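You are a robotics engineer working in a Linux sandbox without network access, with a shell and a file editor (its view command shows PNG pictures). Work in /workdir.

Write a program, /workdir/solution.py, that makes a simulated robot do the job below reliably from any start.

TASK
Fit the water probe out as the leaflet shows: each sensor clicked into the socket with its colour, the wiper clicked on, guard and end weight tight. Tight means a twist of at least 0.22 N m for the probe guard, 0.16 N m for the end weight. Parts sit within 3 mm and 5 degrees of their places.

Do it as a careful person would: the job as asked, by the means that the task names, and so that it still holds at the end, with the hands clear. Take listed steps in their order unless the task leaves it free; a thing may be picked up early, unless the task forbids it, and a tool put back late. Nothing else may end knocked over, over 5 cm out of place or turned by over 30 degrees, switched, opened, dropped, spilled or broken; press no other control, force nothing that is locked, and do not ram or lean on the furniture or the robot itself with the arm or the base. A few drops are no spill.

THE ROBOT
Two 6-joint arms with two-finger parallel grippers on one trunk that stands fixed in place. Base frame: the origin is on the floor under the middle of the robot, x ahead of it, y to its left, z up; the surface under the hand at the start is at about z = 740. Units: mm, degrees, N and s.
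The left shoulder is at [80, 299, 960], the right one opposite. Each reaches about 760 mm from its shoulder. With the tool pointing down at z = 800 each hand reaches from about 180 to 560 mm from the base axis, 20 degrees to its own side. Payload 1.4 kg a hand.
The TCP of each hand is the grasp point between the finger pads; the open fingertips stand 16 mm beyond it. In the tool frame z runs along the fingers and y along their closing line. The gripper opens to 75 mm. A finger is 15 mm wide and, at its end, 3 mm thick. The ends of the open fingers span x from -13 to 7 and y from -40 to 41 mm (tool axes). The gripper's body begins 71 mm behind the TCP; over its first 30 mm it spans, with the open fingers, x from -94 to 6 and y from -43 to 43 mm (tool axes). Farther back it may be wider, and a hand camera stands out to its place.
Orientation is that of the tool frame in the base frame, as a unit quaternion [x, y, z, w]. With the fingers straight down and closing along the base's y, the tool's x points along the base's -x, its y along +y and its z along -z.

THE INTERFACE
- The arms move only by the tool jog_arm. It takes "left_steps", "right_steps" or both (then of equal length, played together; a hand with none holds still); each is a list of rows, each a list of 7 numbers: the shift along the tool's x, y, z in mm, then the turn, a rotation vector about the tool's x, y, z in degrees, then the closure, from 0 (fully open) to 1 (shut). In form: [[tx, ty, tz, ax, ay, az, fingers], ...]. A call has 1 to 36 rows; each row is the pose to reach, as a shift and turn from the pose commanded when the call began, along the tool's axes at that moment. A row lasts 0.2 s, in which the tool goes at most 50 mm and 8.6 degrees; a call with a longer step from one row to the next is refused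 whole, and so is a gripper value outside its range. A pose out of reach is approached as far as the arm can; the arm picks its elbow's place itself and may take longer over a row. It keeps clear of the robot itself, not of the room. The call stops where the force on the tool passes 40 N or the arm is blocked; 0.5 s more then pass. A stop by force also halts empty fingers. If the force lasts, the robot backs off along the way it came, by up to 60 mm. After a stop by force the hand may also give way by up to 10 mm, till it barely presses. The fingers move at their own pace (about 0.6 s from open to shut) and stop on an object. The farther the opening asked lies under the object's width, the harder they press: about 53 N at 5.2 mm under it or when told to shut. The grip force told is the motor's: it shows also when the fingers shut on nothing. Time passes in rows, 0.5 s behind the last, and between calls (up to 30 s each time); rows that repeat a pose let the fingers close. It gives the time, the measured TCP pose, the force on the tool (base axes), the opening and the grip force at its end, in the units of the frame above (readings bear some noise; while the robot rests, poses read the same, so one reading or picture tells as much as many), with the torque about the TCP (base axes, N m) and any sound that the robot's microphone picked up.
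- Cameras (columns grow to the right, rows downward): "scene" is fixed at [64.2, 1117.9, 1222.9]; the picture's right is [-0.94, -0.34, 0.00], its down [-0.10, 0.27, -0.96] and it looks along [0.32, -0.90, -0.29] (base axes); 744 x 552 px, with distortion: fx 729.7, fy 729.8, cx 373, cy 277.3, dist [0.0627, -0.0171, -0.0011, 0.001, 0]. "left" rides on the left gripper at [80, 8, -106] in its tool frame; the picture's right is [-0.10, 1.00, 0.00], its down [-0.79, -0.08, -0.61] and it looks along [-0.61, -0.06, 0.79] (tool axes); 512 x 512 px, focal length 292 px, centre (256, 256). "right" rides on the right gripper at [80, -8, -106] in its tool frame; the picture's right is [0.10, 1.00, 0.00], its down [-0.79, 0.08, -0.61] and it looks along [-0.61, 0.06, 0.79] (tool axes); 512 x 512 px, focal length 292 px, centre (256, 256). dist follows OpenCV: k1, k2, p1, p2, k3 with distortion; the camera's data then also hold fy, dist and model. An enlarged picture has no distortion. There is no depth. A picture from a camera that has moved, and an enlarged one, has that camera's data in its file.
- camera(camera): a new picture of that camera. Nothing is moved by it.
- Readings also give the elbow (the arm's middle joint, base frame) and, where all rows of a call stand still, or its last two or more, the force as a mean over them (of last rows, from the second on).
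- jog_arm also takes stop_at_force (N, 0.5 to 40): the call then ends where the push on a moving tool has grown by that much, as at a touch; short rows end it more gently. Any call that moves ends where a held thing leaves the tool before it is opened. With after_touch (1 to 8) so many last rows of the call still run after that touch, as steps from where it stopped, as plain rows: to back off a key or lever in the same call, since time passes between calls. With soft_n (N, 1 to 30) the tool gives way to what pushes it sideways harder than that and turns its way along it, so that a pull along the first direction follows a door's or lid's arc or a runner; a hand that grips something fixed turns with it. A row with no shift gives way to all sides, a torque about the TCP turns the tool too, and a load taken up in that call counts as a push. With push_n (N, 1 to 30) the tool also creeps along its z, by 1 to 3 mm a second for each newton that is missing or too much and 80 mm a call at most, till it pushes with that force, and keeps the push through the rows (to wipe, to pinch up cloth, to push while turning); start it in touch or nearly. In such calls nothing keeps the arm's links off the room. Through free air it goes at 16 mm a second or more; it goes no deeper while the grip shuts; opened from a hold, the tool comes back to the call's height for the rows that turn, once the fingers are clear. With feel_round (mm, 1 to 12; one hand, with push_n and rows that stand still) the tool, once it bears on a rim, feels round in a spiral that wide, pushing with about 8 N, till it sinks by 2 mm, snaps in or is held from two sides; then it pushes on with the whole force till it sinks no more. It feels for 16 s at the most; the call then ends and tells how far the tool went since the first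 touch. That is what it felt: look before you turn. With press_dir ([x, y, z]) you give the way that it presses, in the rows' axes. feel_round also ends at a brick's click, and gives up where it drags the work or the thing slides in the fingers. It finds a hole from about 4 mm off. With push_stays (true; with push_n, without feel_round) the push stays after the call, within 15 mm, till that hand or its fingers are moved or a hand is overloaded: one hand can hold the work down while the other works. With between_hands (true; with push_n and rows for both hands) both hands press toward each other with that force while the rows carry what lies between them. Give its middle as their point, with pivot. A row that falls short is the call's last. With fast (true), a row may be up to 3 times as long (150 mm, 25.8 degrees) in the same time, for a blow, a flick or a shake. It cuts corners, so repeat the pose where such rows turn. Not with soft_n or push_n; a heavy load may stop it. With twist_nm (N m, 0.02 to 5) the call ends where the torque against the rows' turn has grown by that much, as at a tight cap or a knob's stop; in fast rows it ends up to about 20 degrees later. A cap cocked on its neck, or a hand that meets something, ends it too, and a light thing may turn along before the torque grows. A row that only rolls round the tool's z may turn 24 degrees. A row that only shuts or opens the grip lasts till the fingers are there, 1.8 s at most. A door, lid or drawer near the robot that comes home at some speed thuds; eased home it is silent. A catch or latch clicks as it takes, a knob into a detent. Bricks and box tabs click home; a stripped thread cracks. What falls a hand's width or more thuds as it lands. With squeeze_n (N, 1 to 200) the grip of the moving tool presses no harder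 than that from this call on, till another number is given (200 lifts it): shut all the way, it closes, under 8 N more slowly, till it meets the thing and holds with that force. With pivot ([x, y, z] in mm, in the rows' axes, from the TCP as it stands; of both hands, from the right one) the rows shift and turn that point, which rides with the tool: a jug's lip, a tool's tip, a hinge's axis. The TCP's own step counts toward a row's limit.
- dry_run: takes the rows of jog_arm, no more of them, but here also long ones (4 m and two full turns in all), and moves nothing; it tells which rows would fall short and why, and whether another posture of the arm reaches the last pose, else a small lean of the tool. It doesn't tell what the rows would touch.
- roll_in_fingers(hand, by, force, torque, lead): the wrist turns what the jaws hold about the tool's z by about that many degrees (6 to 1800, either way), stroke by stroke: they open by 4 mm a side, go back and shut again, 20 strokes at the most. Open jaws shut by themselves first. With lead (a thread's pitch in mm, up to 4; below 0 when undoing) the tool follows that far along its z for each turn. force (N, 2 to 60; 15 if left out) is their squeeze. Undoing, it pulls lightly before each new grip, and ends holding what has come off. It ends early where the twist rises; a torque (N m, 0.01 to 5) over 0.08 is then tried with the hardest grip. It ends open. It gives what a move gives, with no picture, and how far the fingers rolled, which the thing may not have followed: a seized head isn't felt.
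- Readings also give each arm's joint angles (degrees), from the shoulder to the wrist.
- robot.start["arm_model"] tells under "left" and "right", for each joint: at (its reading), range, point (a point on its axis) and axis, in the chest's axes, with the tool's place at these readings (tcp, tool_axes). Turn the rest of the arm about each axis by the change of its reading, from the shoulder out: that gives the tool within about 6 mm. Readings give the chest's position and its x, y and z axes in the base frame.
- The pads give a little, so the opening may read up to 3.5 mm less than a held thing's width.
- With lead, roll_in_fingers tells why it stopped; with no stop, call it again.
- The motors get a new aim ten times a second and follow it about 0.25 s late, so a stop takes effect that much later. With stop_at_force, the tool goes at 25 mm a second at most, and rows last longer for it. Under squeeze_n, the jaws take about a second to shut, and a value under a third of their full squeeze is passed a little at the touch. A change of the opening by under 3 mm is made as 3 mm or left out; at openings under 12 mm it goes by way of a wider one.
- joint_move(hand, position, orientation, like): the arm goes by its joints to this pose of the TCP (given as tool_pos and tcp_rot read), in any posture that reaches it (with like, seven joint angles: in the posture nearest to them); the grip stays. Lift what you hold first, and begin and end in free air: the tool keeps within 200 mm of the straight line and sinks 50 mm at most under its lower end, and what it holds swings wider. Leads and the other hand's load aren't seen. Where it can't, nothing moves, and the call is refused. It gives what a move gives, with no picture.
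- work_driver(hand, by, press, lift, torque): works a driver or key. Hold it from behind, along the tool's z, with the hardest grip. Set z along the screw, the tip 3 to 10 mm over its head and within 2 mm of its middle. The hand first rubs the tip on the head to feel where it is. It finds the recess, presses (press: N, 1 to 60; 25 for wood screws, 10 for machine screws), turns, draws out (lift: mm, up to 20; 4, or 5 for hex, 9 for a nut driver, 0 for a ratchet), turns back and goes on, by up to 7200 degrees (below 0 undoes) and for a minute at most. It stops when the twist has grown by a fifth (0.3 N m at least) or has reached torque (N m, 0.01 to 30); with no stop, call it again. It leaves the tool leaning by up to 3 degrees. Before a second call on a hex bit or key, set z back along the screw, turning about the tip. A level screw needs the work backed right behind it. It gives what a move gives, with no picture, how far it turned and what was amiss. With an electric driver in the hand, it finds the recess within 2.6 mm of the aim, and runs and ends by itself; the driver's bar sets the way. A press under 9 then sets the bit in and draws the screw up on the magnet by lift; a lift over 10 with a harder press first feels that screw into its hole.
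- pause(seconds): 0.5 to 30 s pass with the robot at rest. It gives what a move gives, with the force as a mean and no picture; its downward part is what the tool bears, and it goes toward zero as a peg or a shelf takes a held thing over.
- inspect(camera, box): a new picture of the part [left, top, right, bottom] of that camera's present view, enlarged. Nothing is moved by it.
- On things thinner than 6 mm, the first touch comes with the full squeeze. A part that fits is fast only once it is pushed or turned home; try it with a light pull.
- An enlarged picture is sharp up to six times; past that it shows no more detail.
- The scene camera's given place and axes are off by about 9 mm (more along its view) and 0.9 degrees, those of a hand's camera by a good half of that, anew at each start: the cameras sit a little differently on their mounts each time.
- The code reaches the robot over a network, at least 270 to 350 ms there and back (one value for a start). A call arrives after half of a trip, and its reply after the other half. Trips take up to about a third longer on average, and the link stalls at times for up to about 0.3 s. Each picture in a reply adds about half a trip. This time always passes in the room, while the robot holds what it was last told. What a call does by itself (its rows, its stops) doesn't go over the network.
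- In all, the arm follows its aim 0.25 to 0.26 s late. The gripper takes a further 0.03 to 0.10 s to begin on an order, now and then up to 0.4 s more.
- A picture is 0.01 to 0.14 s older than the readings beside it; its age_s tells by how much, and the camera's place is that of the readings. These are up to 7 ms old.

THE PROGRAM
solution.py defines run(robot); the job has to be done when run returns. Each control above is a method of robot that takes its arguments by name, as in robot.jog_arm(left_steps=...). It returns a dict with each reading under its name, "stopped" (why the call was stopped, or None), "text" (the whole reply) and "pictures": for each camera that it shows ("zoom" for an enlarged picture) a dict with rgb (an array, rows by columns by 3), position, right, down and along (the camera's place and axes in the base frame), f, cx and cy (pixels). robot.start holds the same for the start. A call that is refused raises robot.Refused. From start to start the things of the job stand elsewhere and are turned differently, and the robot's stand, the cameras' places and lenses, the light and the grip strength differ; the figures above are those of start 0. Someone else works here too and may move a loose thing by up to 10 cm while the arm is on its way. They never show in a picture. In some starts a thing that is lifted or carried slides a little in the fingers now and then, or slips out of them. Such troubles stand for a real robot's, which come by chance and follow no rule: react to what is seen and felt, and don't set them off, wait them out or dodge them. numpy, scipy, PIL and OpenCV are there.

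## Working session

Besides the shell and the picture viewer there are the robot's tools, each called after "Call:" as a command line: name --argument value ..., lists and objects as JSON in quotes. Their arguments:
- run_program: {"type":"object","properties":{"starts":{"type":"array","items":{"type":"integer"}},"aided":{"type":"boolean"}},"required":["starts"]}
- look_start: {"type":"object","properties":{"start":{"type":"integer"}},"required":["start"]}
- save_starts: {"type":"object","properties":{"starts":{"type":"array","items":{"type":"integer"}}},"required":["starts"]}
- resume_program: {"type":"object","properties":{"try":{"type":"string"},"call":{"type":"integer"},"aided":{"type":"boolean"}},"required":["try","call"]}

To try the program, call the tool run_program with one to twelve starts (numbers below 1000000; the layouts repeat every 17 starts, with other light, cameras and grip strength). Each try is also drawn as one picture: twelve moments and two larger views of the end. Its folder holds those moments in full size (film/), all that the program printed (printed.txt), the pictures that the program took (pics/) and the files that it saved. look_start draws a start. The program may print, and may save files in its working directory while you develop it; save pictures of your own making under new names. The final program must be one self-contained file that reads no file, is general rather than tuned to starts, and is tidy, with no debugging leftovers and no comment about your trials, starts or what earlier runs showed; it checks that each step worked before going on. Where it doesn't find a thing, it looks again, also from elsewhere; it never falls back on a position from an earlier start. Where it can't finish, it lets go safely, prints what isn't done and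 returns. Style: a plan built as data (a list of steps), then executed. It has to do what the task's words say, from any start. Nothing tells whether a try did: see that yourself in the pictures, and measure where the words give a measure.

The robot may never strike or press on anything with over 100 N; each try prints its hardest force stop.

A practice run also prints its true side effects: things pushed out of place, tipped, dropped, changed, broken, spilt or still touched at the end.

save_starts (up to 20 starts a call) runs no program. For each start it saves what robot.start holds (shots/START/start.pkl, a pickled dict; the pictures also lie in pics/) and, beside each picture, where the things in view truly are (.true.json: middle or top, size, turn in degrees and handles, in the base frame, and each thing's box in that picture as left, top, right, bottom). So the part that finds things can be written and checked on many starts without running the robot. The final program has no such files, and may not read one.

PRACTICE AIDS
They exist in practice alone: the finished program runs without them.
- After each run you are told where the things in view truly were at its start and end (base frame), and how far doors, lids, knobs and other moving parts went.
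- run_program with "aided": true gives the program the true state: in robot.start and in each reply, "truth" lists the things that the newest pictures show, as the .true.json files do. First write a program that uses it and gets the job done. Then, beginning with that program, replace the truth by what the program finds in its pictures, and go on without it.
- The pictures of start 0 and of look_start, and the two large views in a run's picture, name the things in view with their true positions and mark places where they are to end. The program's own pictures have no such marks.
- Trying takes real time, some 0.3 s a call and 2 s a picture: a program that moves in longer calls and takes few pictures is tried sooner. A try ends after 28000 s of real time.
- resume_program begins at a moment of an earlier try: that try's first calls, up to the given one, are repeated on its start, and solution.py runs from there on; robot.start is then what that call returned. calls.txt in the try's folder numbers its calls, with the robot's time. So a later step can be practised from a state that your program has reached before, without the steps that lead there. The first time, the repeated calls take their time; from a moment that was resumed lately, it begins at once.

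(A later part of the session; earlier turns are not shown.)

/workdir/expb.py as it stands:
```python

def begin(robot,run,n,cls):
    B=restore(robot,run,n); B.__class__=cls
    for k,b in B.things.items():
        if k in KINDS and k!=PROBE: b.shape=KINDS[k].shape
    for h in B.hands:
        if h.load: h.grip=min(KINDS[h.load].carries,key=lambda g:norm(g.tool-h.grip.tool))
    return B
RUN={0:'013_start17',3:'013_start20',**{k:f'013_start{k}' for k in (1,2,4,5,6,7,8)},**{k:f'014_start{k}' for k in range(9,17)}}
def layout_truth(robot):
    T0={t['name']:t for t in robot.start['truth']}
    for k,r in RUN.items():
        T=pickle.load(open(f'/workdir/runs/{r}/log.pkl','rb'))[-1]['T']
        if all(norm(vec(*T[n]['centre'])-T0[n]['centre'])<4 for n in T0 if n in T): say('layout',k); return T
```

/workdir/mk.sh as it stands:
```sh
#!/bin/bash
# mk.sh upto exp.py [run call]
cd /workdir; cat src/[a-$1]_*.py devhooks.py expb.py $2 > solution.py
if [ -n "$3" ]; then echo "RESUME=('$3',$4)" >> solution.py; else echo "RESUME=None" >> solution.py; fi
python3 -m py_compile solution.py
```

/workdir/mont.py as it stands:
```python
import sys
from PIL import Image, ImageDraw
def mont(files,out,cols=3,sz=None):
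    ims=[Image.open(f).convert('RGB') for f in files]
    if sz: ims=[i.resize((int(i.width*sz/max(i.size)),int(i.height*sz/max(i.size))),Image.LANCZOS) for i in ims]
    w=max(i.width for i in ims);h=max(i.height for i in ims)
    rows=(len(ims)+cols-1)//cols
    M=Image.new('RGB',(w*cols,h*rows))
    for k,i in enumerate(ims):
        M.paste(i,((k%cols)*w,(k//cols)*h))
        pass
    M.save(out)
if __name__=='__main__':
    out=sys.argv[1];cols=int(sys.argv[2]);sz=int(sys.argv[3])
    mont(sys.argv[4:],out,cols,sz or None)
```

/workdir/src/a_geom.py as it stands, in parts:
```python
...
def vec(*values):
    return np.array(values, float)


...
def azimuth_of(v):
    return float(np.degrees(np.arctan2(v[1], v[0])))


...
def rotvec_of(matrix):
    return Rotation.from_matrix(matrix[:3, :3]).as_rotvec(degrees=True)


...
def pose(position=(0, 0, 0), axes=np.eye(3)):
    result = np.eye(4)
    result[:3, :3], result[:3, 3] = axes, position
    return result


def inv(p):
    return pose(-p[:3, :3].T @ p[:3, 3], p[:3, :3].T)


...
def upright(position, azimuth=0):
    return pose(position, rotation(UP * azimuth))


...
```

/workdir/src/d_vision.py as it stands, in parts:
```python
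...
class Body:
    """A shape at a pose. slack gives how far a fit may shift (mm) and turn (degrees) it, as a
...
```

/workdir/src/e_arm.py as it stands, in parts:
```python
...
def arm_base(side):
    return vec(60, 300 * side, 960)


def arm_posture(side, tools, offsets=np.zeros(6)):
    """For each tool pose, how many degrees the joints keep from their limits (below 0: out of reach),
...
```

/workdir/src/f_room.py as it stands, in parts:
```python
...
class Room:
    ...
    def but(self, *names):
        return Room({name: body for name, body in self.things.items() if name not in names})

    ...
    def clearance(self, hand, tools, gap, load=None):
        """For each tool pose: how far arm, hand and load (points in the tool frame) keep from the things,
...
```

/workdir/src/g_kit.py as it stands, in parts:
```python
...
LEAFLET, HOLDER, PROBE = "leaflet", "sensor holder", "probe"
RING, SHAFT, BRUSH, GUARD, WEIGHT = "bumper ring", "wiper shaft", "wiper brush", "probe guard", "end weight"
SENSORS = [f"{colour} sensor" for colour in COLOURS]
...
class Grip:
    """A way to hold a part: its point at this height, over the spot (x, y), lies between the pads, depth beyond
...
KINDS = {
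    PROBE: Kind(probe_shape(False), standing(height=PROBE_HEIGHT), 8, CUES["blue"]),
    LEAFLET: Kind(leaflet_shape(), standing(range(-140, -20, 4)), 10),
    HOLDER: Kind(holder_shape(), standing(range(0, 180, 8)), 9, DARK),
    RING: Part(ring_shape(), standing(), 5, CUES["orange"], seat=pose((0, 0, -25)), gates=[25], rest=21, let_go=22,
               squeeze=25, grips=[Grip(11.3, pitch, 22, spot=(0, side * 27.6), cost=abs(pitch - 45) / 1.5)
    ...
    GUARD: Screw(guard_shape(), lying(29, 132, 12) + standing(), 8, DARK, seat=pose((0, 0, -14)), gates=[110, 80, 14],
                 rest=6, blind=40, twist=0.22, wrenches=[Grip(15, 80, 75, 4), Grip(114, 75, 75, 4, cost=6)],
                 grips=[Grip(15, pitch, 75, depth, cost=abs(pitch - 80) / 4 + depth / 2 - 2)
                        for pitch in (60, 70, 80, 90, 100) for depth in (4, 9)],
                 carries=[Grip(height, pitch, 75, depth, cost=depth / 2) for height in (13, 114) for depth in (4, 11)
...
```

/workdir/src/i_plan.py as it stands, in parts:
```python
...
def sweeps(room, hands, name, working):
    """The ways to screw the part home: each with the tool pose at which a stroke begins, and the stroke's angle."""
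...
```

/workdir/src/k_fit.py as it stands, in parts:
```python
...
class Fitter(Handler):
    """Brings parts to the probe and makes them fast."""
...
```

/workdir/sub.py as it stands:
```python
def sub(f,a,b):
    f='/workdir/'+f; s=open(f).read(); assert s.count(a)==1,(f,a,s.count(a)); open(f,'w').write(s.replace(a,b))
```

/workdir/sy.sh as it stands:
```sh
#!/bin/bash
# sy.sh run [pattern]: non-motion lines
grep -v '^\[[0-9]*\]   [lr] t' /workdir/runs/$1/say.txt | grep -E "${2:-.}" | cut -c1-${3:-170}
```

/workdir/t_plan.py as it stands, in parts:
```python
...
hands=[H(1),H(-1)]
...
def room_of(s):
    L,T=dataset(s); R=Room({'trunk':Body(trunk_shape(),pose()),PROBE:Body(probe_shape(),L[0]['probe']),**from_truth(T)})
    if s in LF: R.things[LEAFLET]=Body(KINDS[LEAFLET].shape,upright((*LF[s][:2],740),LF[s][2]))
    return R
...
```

```bash
cd /workdir && timeout 550 python3 t_plan.py
```

```text
0 rin:L0/19 gua:R4/21 [R0 100] wei:R0/32 [R0 110] 1.5
1 rin:R1/19 gua:R3/8 (L39/27 d0 t-30) [R0 100] wei:R0/32 [R0 110] 2.2
2 rin:R0/18 gua:R4/20 [R0 110] wei:L0/32 [L0 110] 1.3
3 rin:R1/19 gua:-- (R26/7 d100 t-60) [L0 100] wei:L0/32 [L0 110] 7.9
4 rin:R0/19 gua:R4/18 [R0 110] wei:R1/29 [R0 110] 1.5
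5 rin:R1/19 gua:-- (R21/22 d224 t0) [R0 110] wei:L0/32 [L0 110] 4.2
6 rin:L3/17 gua:-- (R13/26 d50 t-90) [L0 110] wei:R0/32 [R0 110] 2.3
7 rin:R0/18 gua:R4/16 [R0 100] wei:L0/32 [L0 110] 1.6
8 rin:R0/19 gua:-- (R12/25 d0 t-60) [L0 100] wei:R0/32 [R0 110] 2.6
9 rin:L0/19 gua:-- (R15/27 d50 t90) [R0 110] wei:R1/29 [R0 110] 2.5
10 rin:L1/18 gua:-- (L15/16 d50 t-120) [R0 80] wei:L2/30 [L0 110] 3.2
11 rin:L5/14 gua:-- (R14/24 d50 t-60) [L0 110] wei:R2/26 [R0 110] 2.0
12 rin:R0/19 gua:R6/14 [R0 100] wei:R0/28 [R0 110] 1.4
13 rin:R0/19 gua:R6/13 [R0 110] wei:R0/32 [R0 110] 1.7
14 rin:L0/18 gua:L3/9 (L14/18 d0 t-30) [XX] wei:L0/23 [L0 110] 3.0
15 rin:R0/19 gua:-- (R21/26 d112 t0) [R0 110] wei:L0/31 [L0 110] 2.0
16 rin:R0/19 gua:R4/23 [R0 100] wei:R0/32 [R0 110] 1.5
```

```bash
cd /workdir && cat > t_w.py <<'EOF'
from t_plan import *
for s in (14,10):
    R=room_of(s)
    for n in (RING,*SENSORS,SHAFT,BRUSH): R.things[n]=Body(KINDS[n].shape,R.things[PROBE].pose@KINDS[n].seat)
    K=KINDS[GUARD]; print(s,R.things[PROBE].pose[:3,3])
    for h,p,d in ((15,80,4),(15,70,4),(15,60,4),(15,60,8),(15,50,8),(18,55,6),(114,75,4),(114,60,4),(114,45,6)):
        K.wrenches=[Grip(h,p,75,d)]
        print(h,p,d,[(c.hand.name,int(c.goal)) for c in sweeps(R,hands,GUARD,None)])
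EOF
python3 t_w.py
```

```text
14 [427.75 367.48 850.  ]
15 80 4 [('L', 5), ('L', 5)]
15 70 4 [('L', 20), ('L', 20)]
15 60 4 [('L', 35), ('L', 35)]
15 60 8 [('L', 35), ('L', 35)]
15 50 8 [('L', 95)]
18 55 6 [('L', 110)]
114 75 4 [('L', 25), ('L', 25)]
114 60 4 [('L', 110)]
114 45 6 [('L', 110)]
10 [420.92 304.65 850.  ]
15 80 4 [('L', 0), ('L', 0), ('R', 80)]
15 70 4 [('L', 15), ('L', 15), ('R', 60)]
15 60 4 [('L', 30), ('L', 30), ('R', 30)]
15 60 8 [('L', 25), ('L', 25), ('R', 30)]
15 50 8 [('L', 30), ('L', 40)]
18 55 6 [('L', 45), ('L', 45)]
114 75 4 [('L', 15), ('L', 15), ('R', 60)]
114 60 4 [('L', 110)]
114 45 6 [('L', 110)]
```

```bash
cd /workdir && python3 - <<'EOF'
from sub import sub
sub('src/g_kit.py','''wrenches=[Grip(15, 80, 75, 4), Grip(114, 75, 75, 4, cost=6)],''','''wrenches=[Grip(15, 80, 75, 4), Grip(18, 55, 75, 6, cost=6)],''')
sub('src/g_kit.py','''                        for pitch in (60, 70, 80, 90, 100) for depth in (4, 9)],''','''                        for pitch in (60, 70, 80, 90, 100) for depth in (4, 9)] + [Grip(18, 53, 75, 7, cost=6)],''')
EOF
python3 t_plan.py 14 10 3 1; ./mk.sh l exp0.py
```

```text
14 rin:L0/18 gua:L3/9 (L15/18 d0 t-30) [L1 110] wei:L0/23 [L0 110] 3.1
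10 rin:L1/18 gua:-- (L16/16 d50 t-120) [R0 80] wei:L2/30 [L0 110] 3.2
3 rin:R1/19 gua:-- (R27/7 d100 t-60) [L0 100] wei:L0/32 [L0 110] 8.6
1 rin:R1/19 gua:R3/8 (L40/27 d0 t-30) [R0 100] wei:R0/32 [R0 110] 2.5
```

Call:
run_program --starts '[20,22,23,31]' --aided true

```text
start 20: the program ran to its end; ended at 1002 s after 604 calls; force stops 0; side effects: none; picture: runs/049_start20/film.png
truly, at the start (base frame, mm): bumper ring middle [357.0, -27.0, 745.0], turned -64.0 degrees; green oxygen sensor middle [531.0, 250.0, 783.0], turned -112.0 degrees; blue acidity sensor middle [517.0, 217.0, 783.0], turned -112.0 degrees; yellow turbidity sensor middle [504.0, 184.0, 783.0], turned -112.0 degrees; red conductivity sensor middle [490.0, 150.0, 783.0], turned -112.0 degrees; wiper shaft middle [477.0, 117.0, 795.0], turned -112.0 degrees; wiper brush middle [460.0, 74.0, 780.0], turned -112.0 degrees; probe guard middle [627.0, -101.0, 769.0], turned 145.0 degrees; end weight middle [450.0, -197.0, 750.0], turned -59.0 degrees; silicone bung middle [470.0, 515.0, 753.0], turned -90.0 degrees; filter funnel middle [540.0, 575.0, 779.0], turned -90.0 degrees; funnel lid middle [535.0, 455.0, 753.0], turned -90.0 degrees; suction flask middle [505.0, 697.0, 795.0], turned -90.0 degrees; sensor holder middle [496.0, 163.0, 765.0], turned -112.0 degrees
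truly, at the end (base frame, mm): bumper ring middle [509.0, -40.0, 830.0], turned -74.0 degrees; green oxygen sensor middle [522.0, -52.0, 877.0], turned -146.0 degrees; blue acidity sensor middle [498.0, -29.0, 877.0], turned -108.0 degrees; yellow turbidity sensor middle [522.0, -29.0, 877.0], turned -170.0 degrees; red conductivity sensor middle [498.0, -52.0, 877.0], turned -113.0 degrees; wiper shaft middle [510.0, -40.0, 889.0], turned -163.0 degrees; wiper brush middle [510.0, -47.0, 931.0], turned -90.0 degrees; probe guard middle [510.0, -40.0, 902.0], turned -94.0 degrees; end weight middle [510.0, -40.0, 971.0], turned -42.0 degrees; silicone bung middle [470.0, 515.0, 753.0], turned -90.0 degrees
The probe is fitted out.

start 22: the program ran to its end; ended at 944 s after 583 calls; force stops 0; side effects: none; picture: runs/049_start22/film.png
truly, at the start (base frame, mm): bumper ring middle [458.0, -236.0, 745.0], turned -123.0 degrees; green oxygen sensor middle [442.0, 296.0, 783.0], turned -103.0 degrees; blue acidity sensor middle [433.0, 261.0, 783.0], turned -103.0 degrees; yellow turbidity sensor middle [425.0, 226.0, 783.0], turned -103.0 degrees; red conductivity sensor middle [417.0, 191.0, 783.0], turned -103.0 degrees; wiper shaft middle [408.0, 156.0, 795.0], turned -103.0 degrees; wiper brush middle [398.0, 110.0, 780.0], turned -103.0 degrees; probe guard middle [618.0, 14.0, 769.0], turned 42.0 degrees; end weight middle [491.0, -87.0, 750.0], turned -93.0 degrees; sensor holder middle [420.0, 204.0, 765.0], turned -103.0 degrees; funnel lid middle [535.0, 605.0, 753.0], turned -90.0 degrees
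truly, at the end (base frame, mm): bumper ring middle [511.0, 110.0, 830.0], turned -93.0 degrees; green oxygen sensor middle [522.0, 98.0, 877.0], turned -129.0 degrees; blue acidity sensor middle [498.0, 121.0, 877.0], turned -70.0 degrees; yellow turbidity sensor middle [522.0, 121.0, 877.0], turned -138.0 degrees; red conductivity sensor middle [498.0, 98.0, 877.0], turned -97.0 degrees; wiper shaft middle [510.0, 110.0, 889.0], turned -75.0 degrees; wiper brush middle [510.0, 103.0, 931.0], turned -89.0 degrees; probe guard middle [510.0, 110.0, 902.0], turned -106.0 degrees; end weight middle [510.0, 110.0, 971.0], turned -73.0 degrees
The probe is fitted out.

start 23: the program ran to its end; ended at 1019 s after 643 calls; force stops 1, the hardest at 41 N; side effects: none; picture: runs/049_start23/film.png
truly, at the start (base frame, mm): bumper ring middle [664.0, 9.0, 745.0], turned 36.0 degrees; green oxygen sensor middle [432.0, 258.0, 783.0], turned -77.0 degrees; blue acidity sensor middle [440.0, 223.0, 783.0], turned -77.0 degrees; yellow turbidity sensor middle [448.0, 188.0, 783.0], turned -77.0 degrees; red conductivity sensor middle [456.0, 153.0, 783.0], turned -77.0 degrees; wiper shaft middle [464.0, 117.0, 795.0], turned -77.0 degrees; wiper brush middle [474.0, 72.0, 780.0], turned -77.0 degrees; probe guard middle [489.0, -191.0, 769.0], turned -167.0 degrees; end weight middle [525.0, -362.0, 750.0], turned -115.0 degrees; silicone bung middle [520.0, 515.0, 753.0], turned -90.0 degrees; funnel lid middle [585.0, 455.0, 753.0], turned -90.0 degrees; filter funnel middle [590.0, 575.0, 779.0], turned -90.0 degrees; sensor holder middle [453.0, 166.0, 765.0], turned -77.0 degrees
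truly, at the end (base frame, mm): bumper ring middle [560.0, -40.0, 830.0], turned 13.0 degrees; green oxygen sensor middle [572.0, -52.0, 877.0], turned -73.0 degrees; blue acidity sensor middle [548.0, -29.0, 877.0], turned -133.0 degrees; yellow turbidity sensor middle [572.0, -29.0, 877.0], turned -132.0 degrees; red conductivity sensor middle [548.0, -52.0, 877.0], turned -76.0 degrees; wiper shaft middle [560.0, -40.0, 889.0], turned -132.0 degrees; wiper brush middle [499.0, -141.0, 746.0], turned 71.0 degrees; probe guard middle [495.0, -217.0, 769.0], turned -77.0 degrees; end weight middle [525.0, -362.0, 750.0], turned -115.0 degrees; silicone bung middle [520.0, 515.0, 753.0], turned -90.0 degrees
Trying again: the probe is not to be made out.
Trying again: the wiper brush is not on the probe.
Trying again: the wiper brush is nowhere to be seen.
Trying again: the wiper brush is nowhere to be seen.
Trying again: the wiper brush is nowhere to be seen.
Stopped: the wiper brush is nowhere to be seen.
Not done: wiper brush, probe guard, end weight.

start 31: the program ran to its end; ended at 1014 s after 703 calls; force stops 0; side effects: none; picture: runs/049_start31/film.png
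truly, at the start (base frame, mm): bumper ring middle [624.0, 99.0, 745.0], turned -109.0 degrees; green oxygen sensor middle [327.0, 582.0, 783.0], turned -45.0 degrees; blue acidity sensor middle [353.0, 556.0, 783.0], turned -45.0 degrees; yellow turbidity sensor middle [378.0, 531.0, 783.0], turned -45.0 degrees; red conductivity sensor middle [404.0, 505.0, 783.0], turned -45.0 degrees; wiper shaft middle [429.0, 480.0, 795.0], turned -45.0 degrees; wiper brush middle [462.0, 447.0, 780.0], turned -45.0 degrees; probe guard middle [568.0, 272.0, 769.0], turned 107.0 degrees; end weight middle [318.0, 211.0, 750.0], turned 52.0 degrees; funnel lid middle [92.0, 735.0, 753.0], turned -45.0 degrees; silicone bung middle [4.0, 732.0, 753.0], turned -45.0 degrees; sensor holder middle [394.0, 515.0, 765.0], turned -45.0 degrees; filter funnel middle [11.0, 824.0, 779.0], turned -45.0 degrees
truly, at the end (base frame, mm): bumper ring middle [425.0, 367.0, 830.0], turned -81.0 degrees; green oxygen sensor middle [441.0, 368.0, 877.0], turned -79.0 degrees; blue acidity sensor middle [408.0, 368.0, 878.0], turned -47.0 degrees; yellow turbidity sensor middle [424.0, 384.0, 877.0], turned -103.0 degrees; red conductivity sensor middle [424.0, 351.0, 878.0], turned -46.0 degrees; wiper shaft middle [424.0, 368.0, 889.0], turned -13.0 degrees; wiper brush middle [431.0, 366.0, 931.0], turned -18.0 degrees; probe guard middle [424.0, 368.0, 908.0], turned -132.0 degrees; end weight middle [318.0, 211.0, 750.0], turned 52.0 degrees; sensor holder middle [394.0, 516.0, 765.0], turned -45.0 degrees; funnel lid middle [92.0, 735.0, 753.0], turned -45.0 degrees; silicone bung middle [4.0, 732.0, 753.0], turned -45.0 degrees
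Trying again: the probe guard cannot be reached.
Trying again: the probe guard cannot be reached.
Trying again: the probe guard cannot be reached.
Trying again: the probe guard cannot be reached.
Stopped: the probe guard is not on the probe.
Not done: probe guard, end weight.
```

```bash
cd /workdir && ./sy.sh 049_start23 'STEP|choice|lowered|press|pull|TROUBLE|gauge|gripped|rel|look|load|probe' 170 | sed -n '/STEP wiper brush/,$p' | head -56; grep -E 'heard|stopped' runs/049_start23/say.txt | cut -c1-8,130-330 | tail -6
```

```text
[296] STEP wiper brush 65 423.6
[296] choice wiper brush left 4 25 False
[299] look wiper brush 0.88 [462.31  81.2  766.68] [-2.11 -1.67  0.68] [-1.07  0.05 -0.59] ('T', 474, 72, 766, -77, 1)
[301] look wiper brush 0.9 [462.14  81.76 765.48] [-0.17  0.56 -1.21] [ 0.41  0.07 -0.3 ] ('T', 474, 72, 766, -77, 1)
[305] gripped 12.5 [-0.74 -0.38  0.37]
[308] load wiper brush 0.77 [-0.33  0.01  0.05] [ 0.48  0.64 -0.07]
[310] probe wiper brush 0.92 [-0.67 -2.45 -0.85] [-0.52  0.02 -0.2 ]
[310] load wiper brush 0.71 [-0.15 -0.11  0.24] [ 0.03 -0.69  0.02]
[310] rel [-1.6  1.4 31.3 -0.1 -0.4] ('T', 564, -47, 947, -77, 0)
[312] probe wiper brush 0.95 [-0.37 -2.15  0.23] [-0.55 -0.04  0.06]
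[312] load wiper brush 0.82 [ 0.07 -0.04 -0.09] [0.04 0.27 0.01]
[312] rel [-0.3 -1.4  8.1  0.5  1.3] ('T', 562, -48, 924, -77, 1)
[314] probe wiper brush 0.95 [-0.71 -1.98  0.04] [-0.46 -0.   -0.09]
[314] load wiper brush 0.74 [-0.12  1.71  0.22] [-0.48 -0.26 -0.05]
[314] rel [-0.5  1.5 12.6 -0.2 -0.2] ('T', 563, -49, 929, -76, 0)
[316] probe wiper brush 0.95 [ 0.05 -2.48  1.43] [-0.55 -0.18 -0.2 ]
[316] load wiper brush 0.77 [-0.08  0.3   0.04] [0.24 0.42 0.04]
[316] rel [ 0.1  0.3 11.3  0.5  0.1] ('T', 561, -50, 928, -76, 0)
[319] lowered 7.8 0 6.2 [ 6.8 -3.2  7.2] ('T', 564, -52, 925, -77, 2)
[320] probe wiper brush 0.95 [-0.67 -2.12 -1.25] [-0.57  0.07 -0.21]
[320] load wiper brush 0.85 [ 0.36 -0.15 -0.47] [0.46 0.68 0.02]
[320] rel [ 2.2  2.8  8.9  0.  -0.7] ('T', 564, -52, 925, -77, 2)
[323] lowered 7.8 2 4.4 [2.  0.3 9.6] ('T', 564, -51, 925, -77, 3)
[324] probe wiper brush 0.96 [-1.32 -1.54 -3.08] [-0.43  0.25 -0.07]
[324] load wiper brush 0.82 [-0.11  0.03  0.04] [ 0.64 -0.75  0.  ]
[324] rel [ 2.1  2.7  9.  -1.5 -1.4] ('T', 564, -51, 925, -77, 3)
[327] lowered 7.8 3.5 3.4 [ 2.5 -0.9 11.2] ('T', 564, -51, 925, -76, 2)
[328] probe wiper brush 0.95 [-1.96 -1.17 -4.15] [-0.33  0.36 -0.11]
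[328] load wiper brush 0.93 [ 0.04 -1.36 -0.05] [-0.17  0.39  0.22]
[328] rel [ 2.5  1.4  9.  -0.4 -1.2] ('T', 564, -51, 925, -76, 2)
[330] lowered 7.8 5 1.6 [ 2.1 -0.7 13.6] ('T', 564, -51, 925, -76, 2)
[331] probe wiper brush 0.96 [-3.    0.33 -5.82] [-0.1   0.61  0.08]
[333] probe wiper brush 0.96 [-1.17  0.94 -1.67] [ 0.08  0.43 -0.09]
[333] press 4 [-0.34  0.68 -1.64] true [ 0.02 -0.12  0.01] [-4.5  2.8 15.5] False
[335] probe wiper brush 0.95 [-1.42  0.63 -2.88] [ 0.18  0.24 -0.07]
[335] press 8 [-1.39  1.07 -4.5 ] true [-0.07 -0.03  0.01] [-1.1  1.1 19.3] False
[337] probe wiper brush 0.95 [-0.7   1.55 -1.47] [0.24 0.25 0.14]
[337] press 12 [-1.59  2.11 -6.  ] true [-0.02 -0.1  -0.03] [-0.9  0.7 21.3] False
[339] probe wiper brush 0.96 [-0.87  0.86 -4.53] [ 0.23  0.51 -0.03]
[339] press 16 [ -1.42   2.46 -10.68] true [ 0.07 -0.19 -0.19] [-1.7  0.7 24.1] False
[341] probe wiper brush 0.95 [-0.91  0.91 -3.2 ] [0.2  0.27 0.11]
[341] press 20 [ -1.84   2.88 -13.98] true [ 0.06 -0.31 -0.29] [-3.8  3.1 24.5] False
[343] probe wiper brush 0.94 [-0.34  0.65 -1.35] [ 0.08  0.23 -0.11]
[343] press 24 [ -1.01   2.2  -16.82] true [ 0.85 -1.53 -1.73] [-7.6  4.6 26.7] False
[345] probe wiper brush 0.57 [-3.31  2.92  0.34] [-0.27  0.61  1.03]
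[345] load wiper brush 0.59 [-1.26  0.69 -0.03] [-0.04 -1.61 -0.03]
[345] rel [ 6.3  4.   2.  -1.7 -1.5] ('T', 563, -51, 919, -77, 14)
[346] probe wiper brush 0.66 [-3.27  2.72 -2.44] [-0.28  0.62  0.71]
[348] probe wiper brush 0.95 [ 1.11 -0.83 -1.69] [ 0.08 -0.07 -0.5 ]
[348] pull 3.13 [-1.5  0.8  3.6] ('T', 563, -50, 919, -77, 15)
[350] probe wiper brush 0.66 [-2.16  2.15 -3.43] [-0.06  0.72 -0.08]
[352] probe wiper brush 0.94 [-0.81  0.45 -3.81] [-0.03  0.31  0.15]
[352] press 4 [-0.06  0.3  -1.64] true [ 0.19 -0.19  2.16] [-0.5  0.3 15.5] False
[354] probe wiper brush 0.96 [-0.65  1.14 -1.23] [0.21 0.17 0.1 ]
[354] press 8 [-0.39  1.11 -2.9 ] true [ 0.2  -0.13  2.12] [-3.1  1.1 15.7] False
[356] probe wiper brush 0.95 [-1.74  0.79 -3.03] [0.15 0.33 0.1 ]
[159]    gap 10.5/58.0  heard: snap
[192]    10.5/58.6  heard: snap
[238]   p 10.8/58.1  heard: snap
[291]    10.5/57.8  heard: snap
[401]   .06] gap 12.5/57.5  stops so far: 1, the hardest at 41 N | stopped in row 4 (left hand): the force on the tool passed its limit at 41 N (the readings are from after the stop); the commanded pose is now
[408]   ap 33.5/0.0 {'squeeze_n': 200} heard: thud | stops so far: 1, the hardest at 41 N
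```

```bash
cd /workdir && ./sy.sh 049_start31 'STEP|choice|lowered|press|pull|TROUBLE|gauge|gripped|look|stroke' 170 | sed -n '/STEP wiper brush/,$p' | head -50;  ./sy.sh 049_start31 'STEP|pull|TROUBLE|gauge' 170 | head -16
```

```text
[390] STEP wiper brush 103 539.9
[392] gauge wiper brush 0.35 [ 0.17 -0.19  0.14] [ 0.04  0.08 -0.44] ('T', 462, 447, 766, -45, 1)
[455] choice wiper brush left 4 23 False
[457] look wiper brush 0.92 [461.07 452.68 766.71] [2.33 0.36 0.71] [-0.58 -0.5  -0.24] ('T', 462, 447, 766, -45, 1)
[459] look wiper brush 0.96 [461.09 454.49 767.09] [0.02 1.81 0.37] [0.19 0.06 0.16] ('T', 462, 447, 766, -45, 1)
[463] gripped 12.6 [-1.04 -0.9   0.21]
[482] lowered 7.8 0 5.4 [-5.4  0.8 12. ] ('T', 431, 364, 923, -34, 1)
[485] lowered 7.8 2 1.3 [4.7 2.  3.2] ('T', 430, 364, 918, -34, 1)
[488] press 4 [ 0.1   0.51 -0.8 ] true [ 0.15 -0.07 -0.13] [-1.7 -0.3  4.2] False
[490] press 8 [-0.49  0.81 -1.61] true [ 0.41 -0.04 -0.18] [1.6 1.3 9.7] False
[492] press 12 [-1.29  0.52 -3.21] true [ 0.47  0.06 -0.41] [-3.3 -1.4 13.9] False
[494] press 16 [-2.17  0.83 -5.12] true [ 0.13  0.11 -1.4 ] [-2.4 -1.5 14.7] True
[498] gauge wiper brush 0.66 [-0.08 -0.12  0.6 ] [ 0.2  -0.16  1.85] ('T', 430, 364, 917, -34, 0)
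[498] STEP probe guard 137 695.1
[531] choice probe guard left 17 19 True
[534] look probe guard 0.82 [591.24 208.12 770.19] [ 2.35 -1.52  1.19] [-0.02 -0.06 -0.19] ('T', 568, 272, 740, 107, 90)
[536] look probe guard 0.93 [554.09 330.03 770.73] [-37.15 121.92   0.54] [   0.     -0.01 -179.99] ('T', 568, 272, 740, 107, 90)
[536] TROUBLE the probe guard cannot be reached ('T', 568, 272, 740, 107, 90)
[536] STEP probe guard 143 753.2
[536] choice probe guard left 4 15 False
[538] look probe guard 0.93 [591.98 209.84 770.06] [  37.89 -120.19   -0.67] [   0.15    0.12 -179.94] ('T', 568, 272, 740, 107, 90)
[538] TROUBLE the probe guard cannot be reached ('T', 568, 272, 740, 107, 90)
[538] STEP probe guard 146 756.8
[571] choice probe guard left 17 19 True
[574] look probe guard 0.81 [592.06 208.   769.92] [ 0.08 -1.84 -0.13] [-0.08 -0.03  0.05] ('T', 568, 272, 740, 107, 90)
[576] look probe guard 0.93 [553.65 329.75 770.55] [-38.4  121.76   0.63] [ -0.01   0.03 179.97] ('T', 568, 272, 740, 107, 90)
[576] TROUBLE the probe guard cannot be reached ('T', 568, 272, 740, 107, 90)
[576] STEP probe guard 152 818.6
[576] choice probe guard left 4 15 False
[578] look probe guard 0.91 [591.53 209.39 769.7 ] [  37.88 -120.36   -0.86] [ -0.08  -0.29 179.85] ('T', 568, 272, 740, 107, 90)
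[578] TROUBLE the probe guard cannot be reached ('T', 568, 272, 740, 107, 90)
[578] STEP probe guard 156 822.3
[611] choice probe guard left 17 19 True
[614] look probe guard 0.81 [591.23 207.78 769.47] [-0.3  -1.61 -0.22] [-0.12  0.06  0.08] ('T', 568, 272, 740, 107, 90)
[616] look probe guard 0.86 [592.45 209.36 771.51] [1.22 1.58 2.03] [-0.16 -0.05 -0.13] ('T', 568, 272, 740, 107, 90)
[620] gripped 57.0 [ 0.69  0.68 -0.09]
[636] choice probe guard left 4 16 False
[638] look probe guard 0.83 [504.67 103.33 769.75] [-3.44 -4.43 -0.07] [-0.27  0.08  0.29] ('T', 515, 169, 737, 168, 90)
[640] look probe guard 0.69 [504.77 102.98 770.08] [ 0.1  -0.35  0.34] [-0.07  0.01 -0.03] ('T', 515, 169, 737, 168, 90)
[644] gripped 57.0 [ 0.86  0.01 -0.35]
[664] lowered 110 0 97.7 [-0.4 -0.4 -0.1] ('T', 425, 368, 934, -129, 0)
[672] lowered 80 0 68.9 [-0.1 -1.   1. ] ('T', 425, 368, 904, -129, 0)
[680] lowered 14 0 11.9 [-6.4 -1.1  8.9] ('T', 424, 368, 848, -128, 1)
[683] lowered 14 2 5.7 [-1.2 -1.7  3.4] ('T', 424, 368, 842, -128, 0)
[689] gauge probe guard 0.93 [0.27 0.36 6.46] [-0.22  0.07 -0.07] ('T', 424, 368, 842, -132, 0)
[693] stroke 57.0 103 -0.25 True ('T', 431, 376, 841, -135, 10)
[701] gauge probe guard 0.56 [ 0.17 -0.23  8.74] [-0.03  0.18 -0.01] ('T', 433, 377, 840, -138, 12)
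[701] TROUBLE the probe guard is not on the probe ('T', 433, 377, 840, -138, 12)
[99] STEP bumper ring 42 146.7
[123] gauge bumper ring 0.99 [-0.24  0.64  0.15] [ 0.11  0.27 -0.05] ('T', 425, 367, 825, -81, 0)
[123] STEP green sensor 44 180.2
[165] gauge green sensor 0.98 [-0.31 -0.56 -0.89] [-0.06 -0.14 -0.02] ('T', 441, 368, 838, -79, 0)
[165] STEP yellow sensor 48 230.8
[167] gauge yellow sensor 0.1 [ 0.13 -0.16  0.66] [ 0.03  0.04 -0.  ] ('T', 378, 531, 744, -45, 0)
[274] gauge yellow sensor 0.97 [ 0.21 -0.15  0.07] [-0.33 -0.21  0.04] ('T', 424, 384, 838, -103, 0)
[274] STEP red sensor 90 388.9
[308] gauge red sensor 0.98 [0.29 0.26 0.06] [-0.12  0.15 -0.03] ('T', 424, 351, 838, -50, 0)
[308] STEP blue sensor 94 433.8
[341] gauge blue sensor 0.96 [0.14 0.23 0.  ] [-0.09  0.1  -0.  ] ('T', 408, 368, 838, -41, 0)
[341] STEP wiper shaft 98 477.9
[390] gauge wiper shaft 0.95 [-0.01  0.03  0.04] [-0.04  0.05 -0.01] ('T', 424, 368, 838, -29, 0)
[390] STEP wiper brush 103 539.9
[392] gauge wiper brush 0.35 [ 0.17 -0.19  0.14] [ 0.04  0.08 -0.44] ('T', 462, 447, 766, -45, 1)
[498] gauge wiper brush 0.66 [-0.08 -0.12  0.6 ] [ 0.2  -0.16  1.85] ('T', 430, 364, 917, -34, 0)
```

```bash
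cd /workdir && python3 - <<'EOF'
import pickle
s=pickle.load(open('shots/0/start.pkl','rb'))
m=s['arm_model']['left']
print([ (j['range']) for j in (m['joints'] if isinstance(m,dict) and 'joints' in m else [])] or m)
EOF
cat > t_w.py <<'EOF'
from t_plan import *
for s in (14,10):
    R=room_of(s)
    for n in (RING,*SENSORS,SHAFT,BRUSH,GUARD): R.things[n]=Body(KINDS[n].shape,R.things[PROBE].pose@KINDS[n].seat)
    seat=R.things[GUARD].pose[:3,3]; h=hands[0]; ahead=azimuth_of(seat-arm_base(1))
    for hh,p,d in ((15,80,4),(15,72,4),(17,68,4),(17,68,9),(18,65,8),(18,65,11),(18,62,11),(114,60,4),(110,50,6)):
        tools=np.array([upright(seat,ahead+t)@Grip(hh,p,75,d).tool for t in range(60,-61,-15)])
        r,_,sp=R.clearance(h,tools,75); r2=R.but(*[n for n in R.things if n!=GUARD]).clearance(h,tools,58+17)[0]
        print(s,hh,p,d,r.round(),sp.round())
EOF
python3 t_w.py; python3 mont.py tmp/m.png 4 400 runs/049_start23/dbg/0299_look_brush.jpg runs/049_start23/dbg/0301_look_brush.jpg runs/049_start23/dbg/0308_load_brush.jpg runs/049_start23/dbg/0316_probe_brush.jpg runs/049_start31/dbg/0534_look_guard.jpg runs/049_start31/dbg/0536_look_guard.jpg runs/049_start31/dbg/0640_look_guard.jpg runs/049_start31/dbg/0498_gauge_brush.jpg
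```

```text
{'at': [2.95, 9.01, 0.0, 87.99, 82.99, 90.13, 2.87], 'range': [[-148.0, 173.0], [-88.0, 118.0], [0.0, 0.0], [2.0, 175.0], [-88.0, 88.0], [2.0, 178.0], [-118.0, 118.0]], 'point': [[60.0, 300.0, -40.9], [80.0, 298.9, 0.0], [80.0, 298.9, 0.0], [121.3, 296.8, 260.7], [371.4, 283.9, 290.4], [410.9, 281.9, 216.4], [371.5, 284.0, 181.1]], 'axis': [[0.0, 0.0, -1.0], [0.0515, 0.9987, 0.0], [0.0, 0.0, 0.0], [0.0515, 0.9987, 0.0], [0.0515, 0.9987, 0.0], [0.9987, -0.0515, 0.0001], [-0.0002, -0.0023, 1.0]], 'slides': [False, False, False, False, False, False, False], 'tcp': [327.5, 284.4, 50.1], 'tool_axes': [[-1.0, 0.0015, -0.0002], [0.0015, 1.0, 0.0023], [0.0002, 0.0023, -1.0]]}
14 15 80 4 [53.  9.  9. 53. 53. 53.  5.  9. 53.] [-0. 12.  5. -5. -9. -5.  5. 12. -0.]
14 15 72 4 [ 3.  3.  3.  3. 53.  3.  3.  3.  3.] [ 8. 18.  8.  2. -0.  2.  8. 18.  8.]
14 17 68 4 [-4. -4. -4. -4. -4. -4. -4. -4. -4.] [12. 21. 10.  4.  2.  4. 10. 21. 12.]
14 17 68 9 [0. 0. 0. 0. 0. 0. 0. 0. 0.] [12. 21. 10.  4.  1.  4. 10. 21. 12.]
14 18 65 8 [-6. -6. -6. -6. -6. -6. -6. -6. -6.] [15. 23. 12.  6.  4.  6. 12. 23. 15.]
14 18 65 11 [-3. -3. -3. -3. -3. -3. -3. -3. -3.] [15. 23. 12.  6.  3.  6. 12. 23. 15.]
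14 18 62 11 [-5. -5. -5. -5. -5. -5. -5. -5. -5.] [18. 25. 14.  8.  6.  8. 14. 25. 18.]
14 114 60 4 [9. 9. 9. 9. 9. 9. 9. 9. 9.] [20. 29. 28. 23. 21. 23. 28. 29. 20.]
14 110 50 6 [9. 9. 9. 9. 9. 9. 9. 9. 9.] [31. 38. 37. 32. 31. 32. 37. 38. 31.]
10 15 80 4 [53.  9.  5. 53. 53. 53.  5.  6. 53.] [ -1.  11.   2.  -8. -13.  -8.   2.  11.  -1.]
10 15 72 4 [ 3.  3.  3. 53. 53. 53.  3.  3.  3.] [ 7. 16.  5. -1. -3. -1.  5. 16.  7.]
10 17 68 4 [-4. -4. -4. -4. 53. -4. -4. -4. -4.] [12. 18.  8.  2. -0.  2.  8. 18. 12.]
10 17 68 9 [ 0.  0.  0.  0. 53.  0.  0.  0.  0.] [11. 18.  7.  1. -1.  1.  7. 18. 11.]
10 18 65 8 [-6. -6. -6. -6. -6. -6. -6. -6. -6.] [15. 20.  9.  3.  1.  3.  9. 20. 15.]
10 18 65 11 [-3. -3. -3. -3. -3. -3. -3. -3. -3.] [14. 20.  9.  3.  1.  3.  9. 20. 14.]
10 18 62 11 [-5. -5. -5. -5. -5. -5. -5. -5. -5.] [18. 22. 11.  5.  3.  5. 11. 22. 18.]
10 114 60 4 [9. 9. 9. 9. 9. 9. 9. 9. 9.] [20. 28. 26. 20. 19. 20. 26. 28. 20.]
10 110 50 6 [9. 9. 9. 9. 9. 9. 9. 9. 9.] [30. 37. 35. 30. 29. 30. 35. 37. 30.]
```

View /workdir/tmp/m.png

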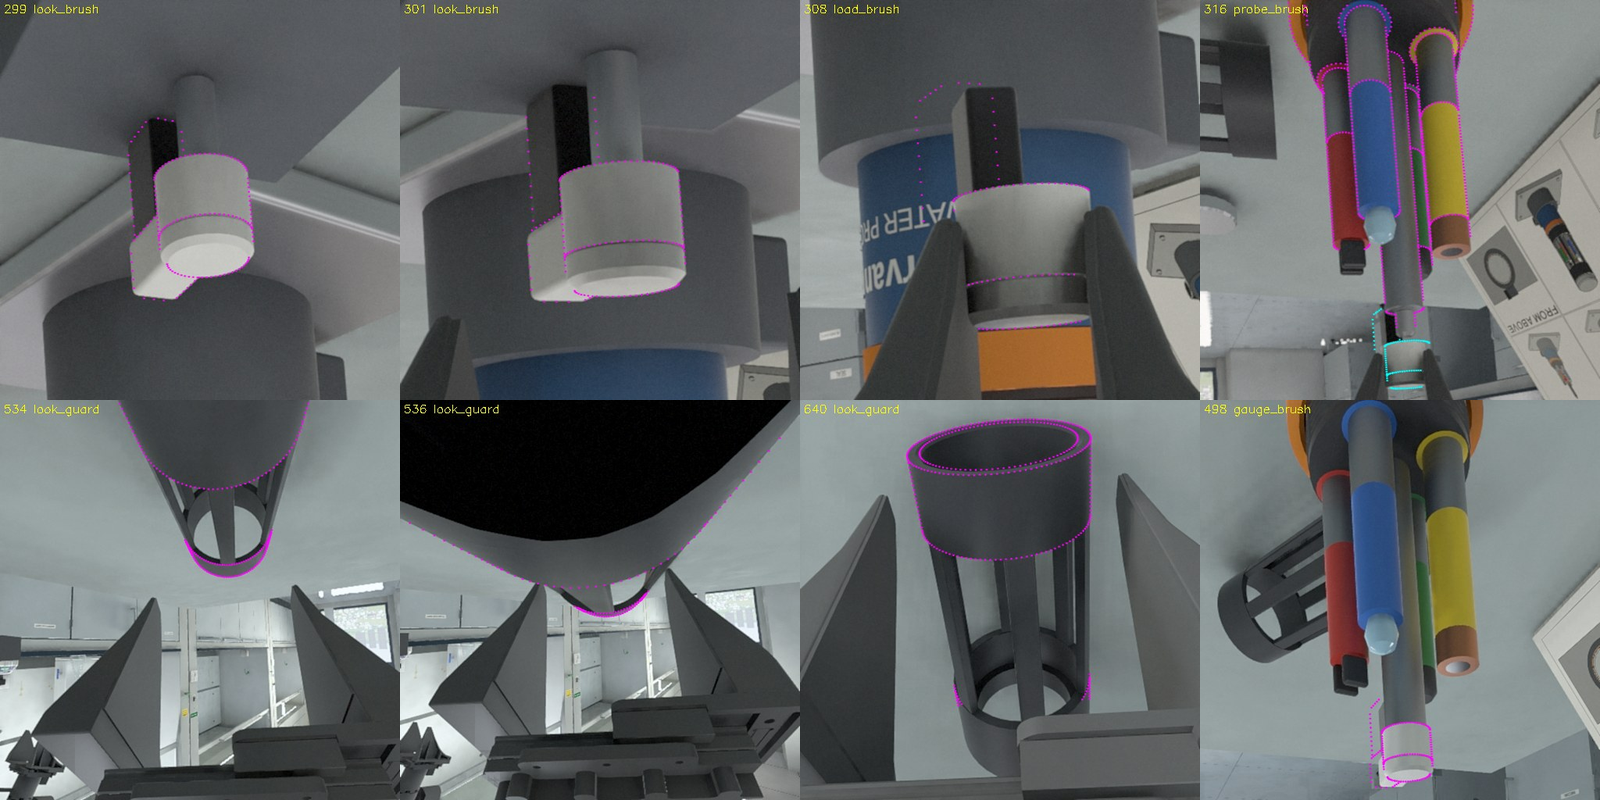

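```bash
cd /workdir && cat > exp25.py <<'EOF'

def run(robot):
    B=Fitter(robot); h=B.hands[0]
    seat=vec(424,368,836); ahead=azimuth_of(seat-arm_base(1))
    for dx in (0,-15):
      for p,d in ((80,4),(75,4),(73,6)):
        tools=[upright(seat+(dx,0,0),ahead+t)@Grip(15,p,75,d).tool for t in range(50,-51,-10)]
        back=inv(h.tool); rows=[[float(x) for x in (*(back@g)[:3,3],*rotvec_of(back@g),0)] for g in tools]
        r=robot.dry_run(left_steps=rows)
        print(dx,p,d,arm_posture(1,np.array(tools))[0].round(),r['text'][:500])
EOF
./mk.sh l exp25.py
```

```text
(no output)
```

Call:
run_program --starts '[31]' --aided true

```text
start 31: the program ran to its end; ended at 2 s after 6 calls; force stops 0; side effects: none; picture: runs/050_start31/film.png
truly, at the start (base frame, mm): bumper ring middle [624.0, 99.0, 745.0], turned -109.0 degrees; green oxygen sensor middle [327.0, 582.0, 783.0], turned -45.0 degrees; blue acidity sensor middle [353.0, 556.0, 783.0], turned -45.0 degrees; yellow turbidity sensor middle [378.0, 531.0, 783.0], turned -45.0 degrees; red conductivity sensor middle [404.0, 505.0, 783.0], turned -45.0 degrees; wiper shaft middle [429.0, 480.0, 795.0], turned -45.0 degrees; wiper brush middle [462.0, 447.0, 780.0], turned -45.0 degrees; probe guard middle [568.0, 272.0, 769.0], turned 107.0 degrees; end weight middle [318.0, 211.0, 750.0], turned 52.0 degrees; funnel lid middle [92.0, 735.0, 753.0], turned -45.0 degrees; silicone bung middle [4.0, 732.0, 753.0], turned -45.0 degrees; sensor holder middle [394.0, 515.0, 765.0], turned -45.0 degrees; filter funnel middle [11.0, 824.0, 779.0], turned -45.0 degrees
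truly, at the end (base frame, mm): bumper ring middle [624.0, 99.0, 745.0], turned -109.0 degrees; green oxygen sensor middle [327.0, 582.0, 783.0], turned -45.0 degrees; blue acidity sensor middle [353.0, 556.0, 783.0], turned -45.0 degrees; yellow turbidity sensor middle [378.0, 531.0, 783.0], turned -45.0 degrees; red conductivity sensor middle [404.0, 505.0, 783.0], turned -45.0 degrees; wiper shaft middle [429.0, 480.0, 795.0], turned -45.0 degrees; wiper brush middle [462.0, 447.0, 780.0], turned -45.0 degrees; probe guard middle [568.0, 272.0, 769.0], turned 107.0 degrees; end weight middle [318.0, 211.0, 750.0], turned 52.0 degrees; funnel lid middle [92.0, 735.0, 753.0], turned -45.0 degrees; silicone bung middle [4.0, 732.0, 753.0], turned -45.0 degrees; sensor holder middle [394.0, 515.0, 765.0], turned -45.0 degrees; filter funnel middle [11.0, 824.0, 779.0], turned -45.0 degrees
0 80 4 [ 8. 11.  5. -2. -7. -9. -7. -2.  5. 11.  8.] left hand would fall short: row 5, 6, 7, 8 (row 5: joint 4 at its end (1 is at the shoulder); short by 2.0 mm and 10.0 degrees; another posture of the arm reaches the last pose)
0 75 4 [12. 13.  6.  2. -1. -2. -1.  2.  6. 13. 12.] every row is in reach
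0 73 6 [14. 13.  7.  2. -0. -1. -0.  2.  7. 13. 14.] every row is in reach
-15 80 4 [  8.   7.   1.  -5. -11. -13. -10.  -4.   2.   8.   7.] left hand would fall short: row 5, 6, 7, 8 (row 5: joint 4 at its end (1 is at the shoulder); short by 3.0 mm and 11.0 degrees; another posture of the arm reaches the last pose)
-15 75 4 [12.  9.  3. -2. -4. -5. -4. -1.  3. 10. 11.] every row is in reach
-15 73 6 [13. 10.  4. -1. -4. -5. -4. -1.  4. 11. 13.] every row is in reach
```

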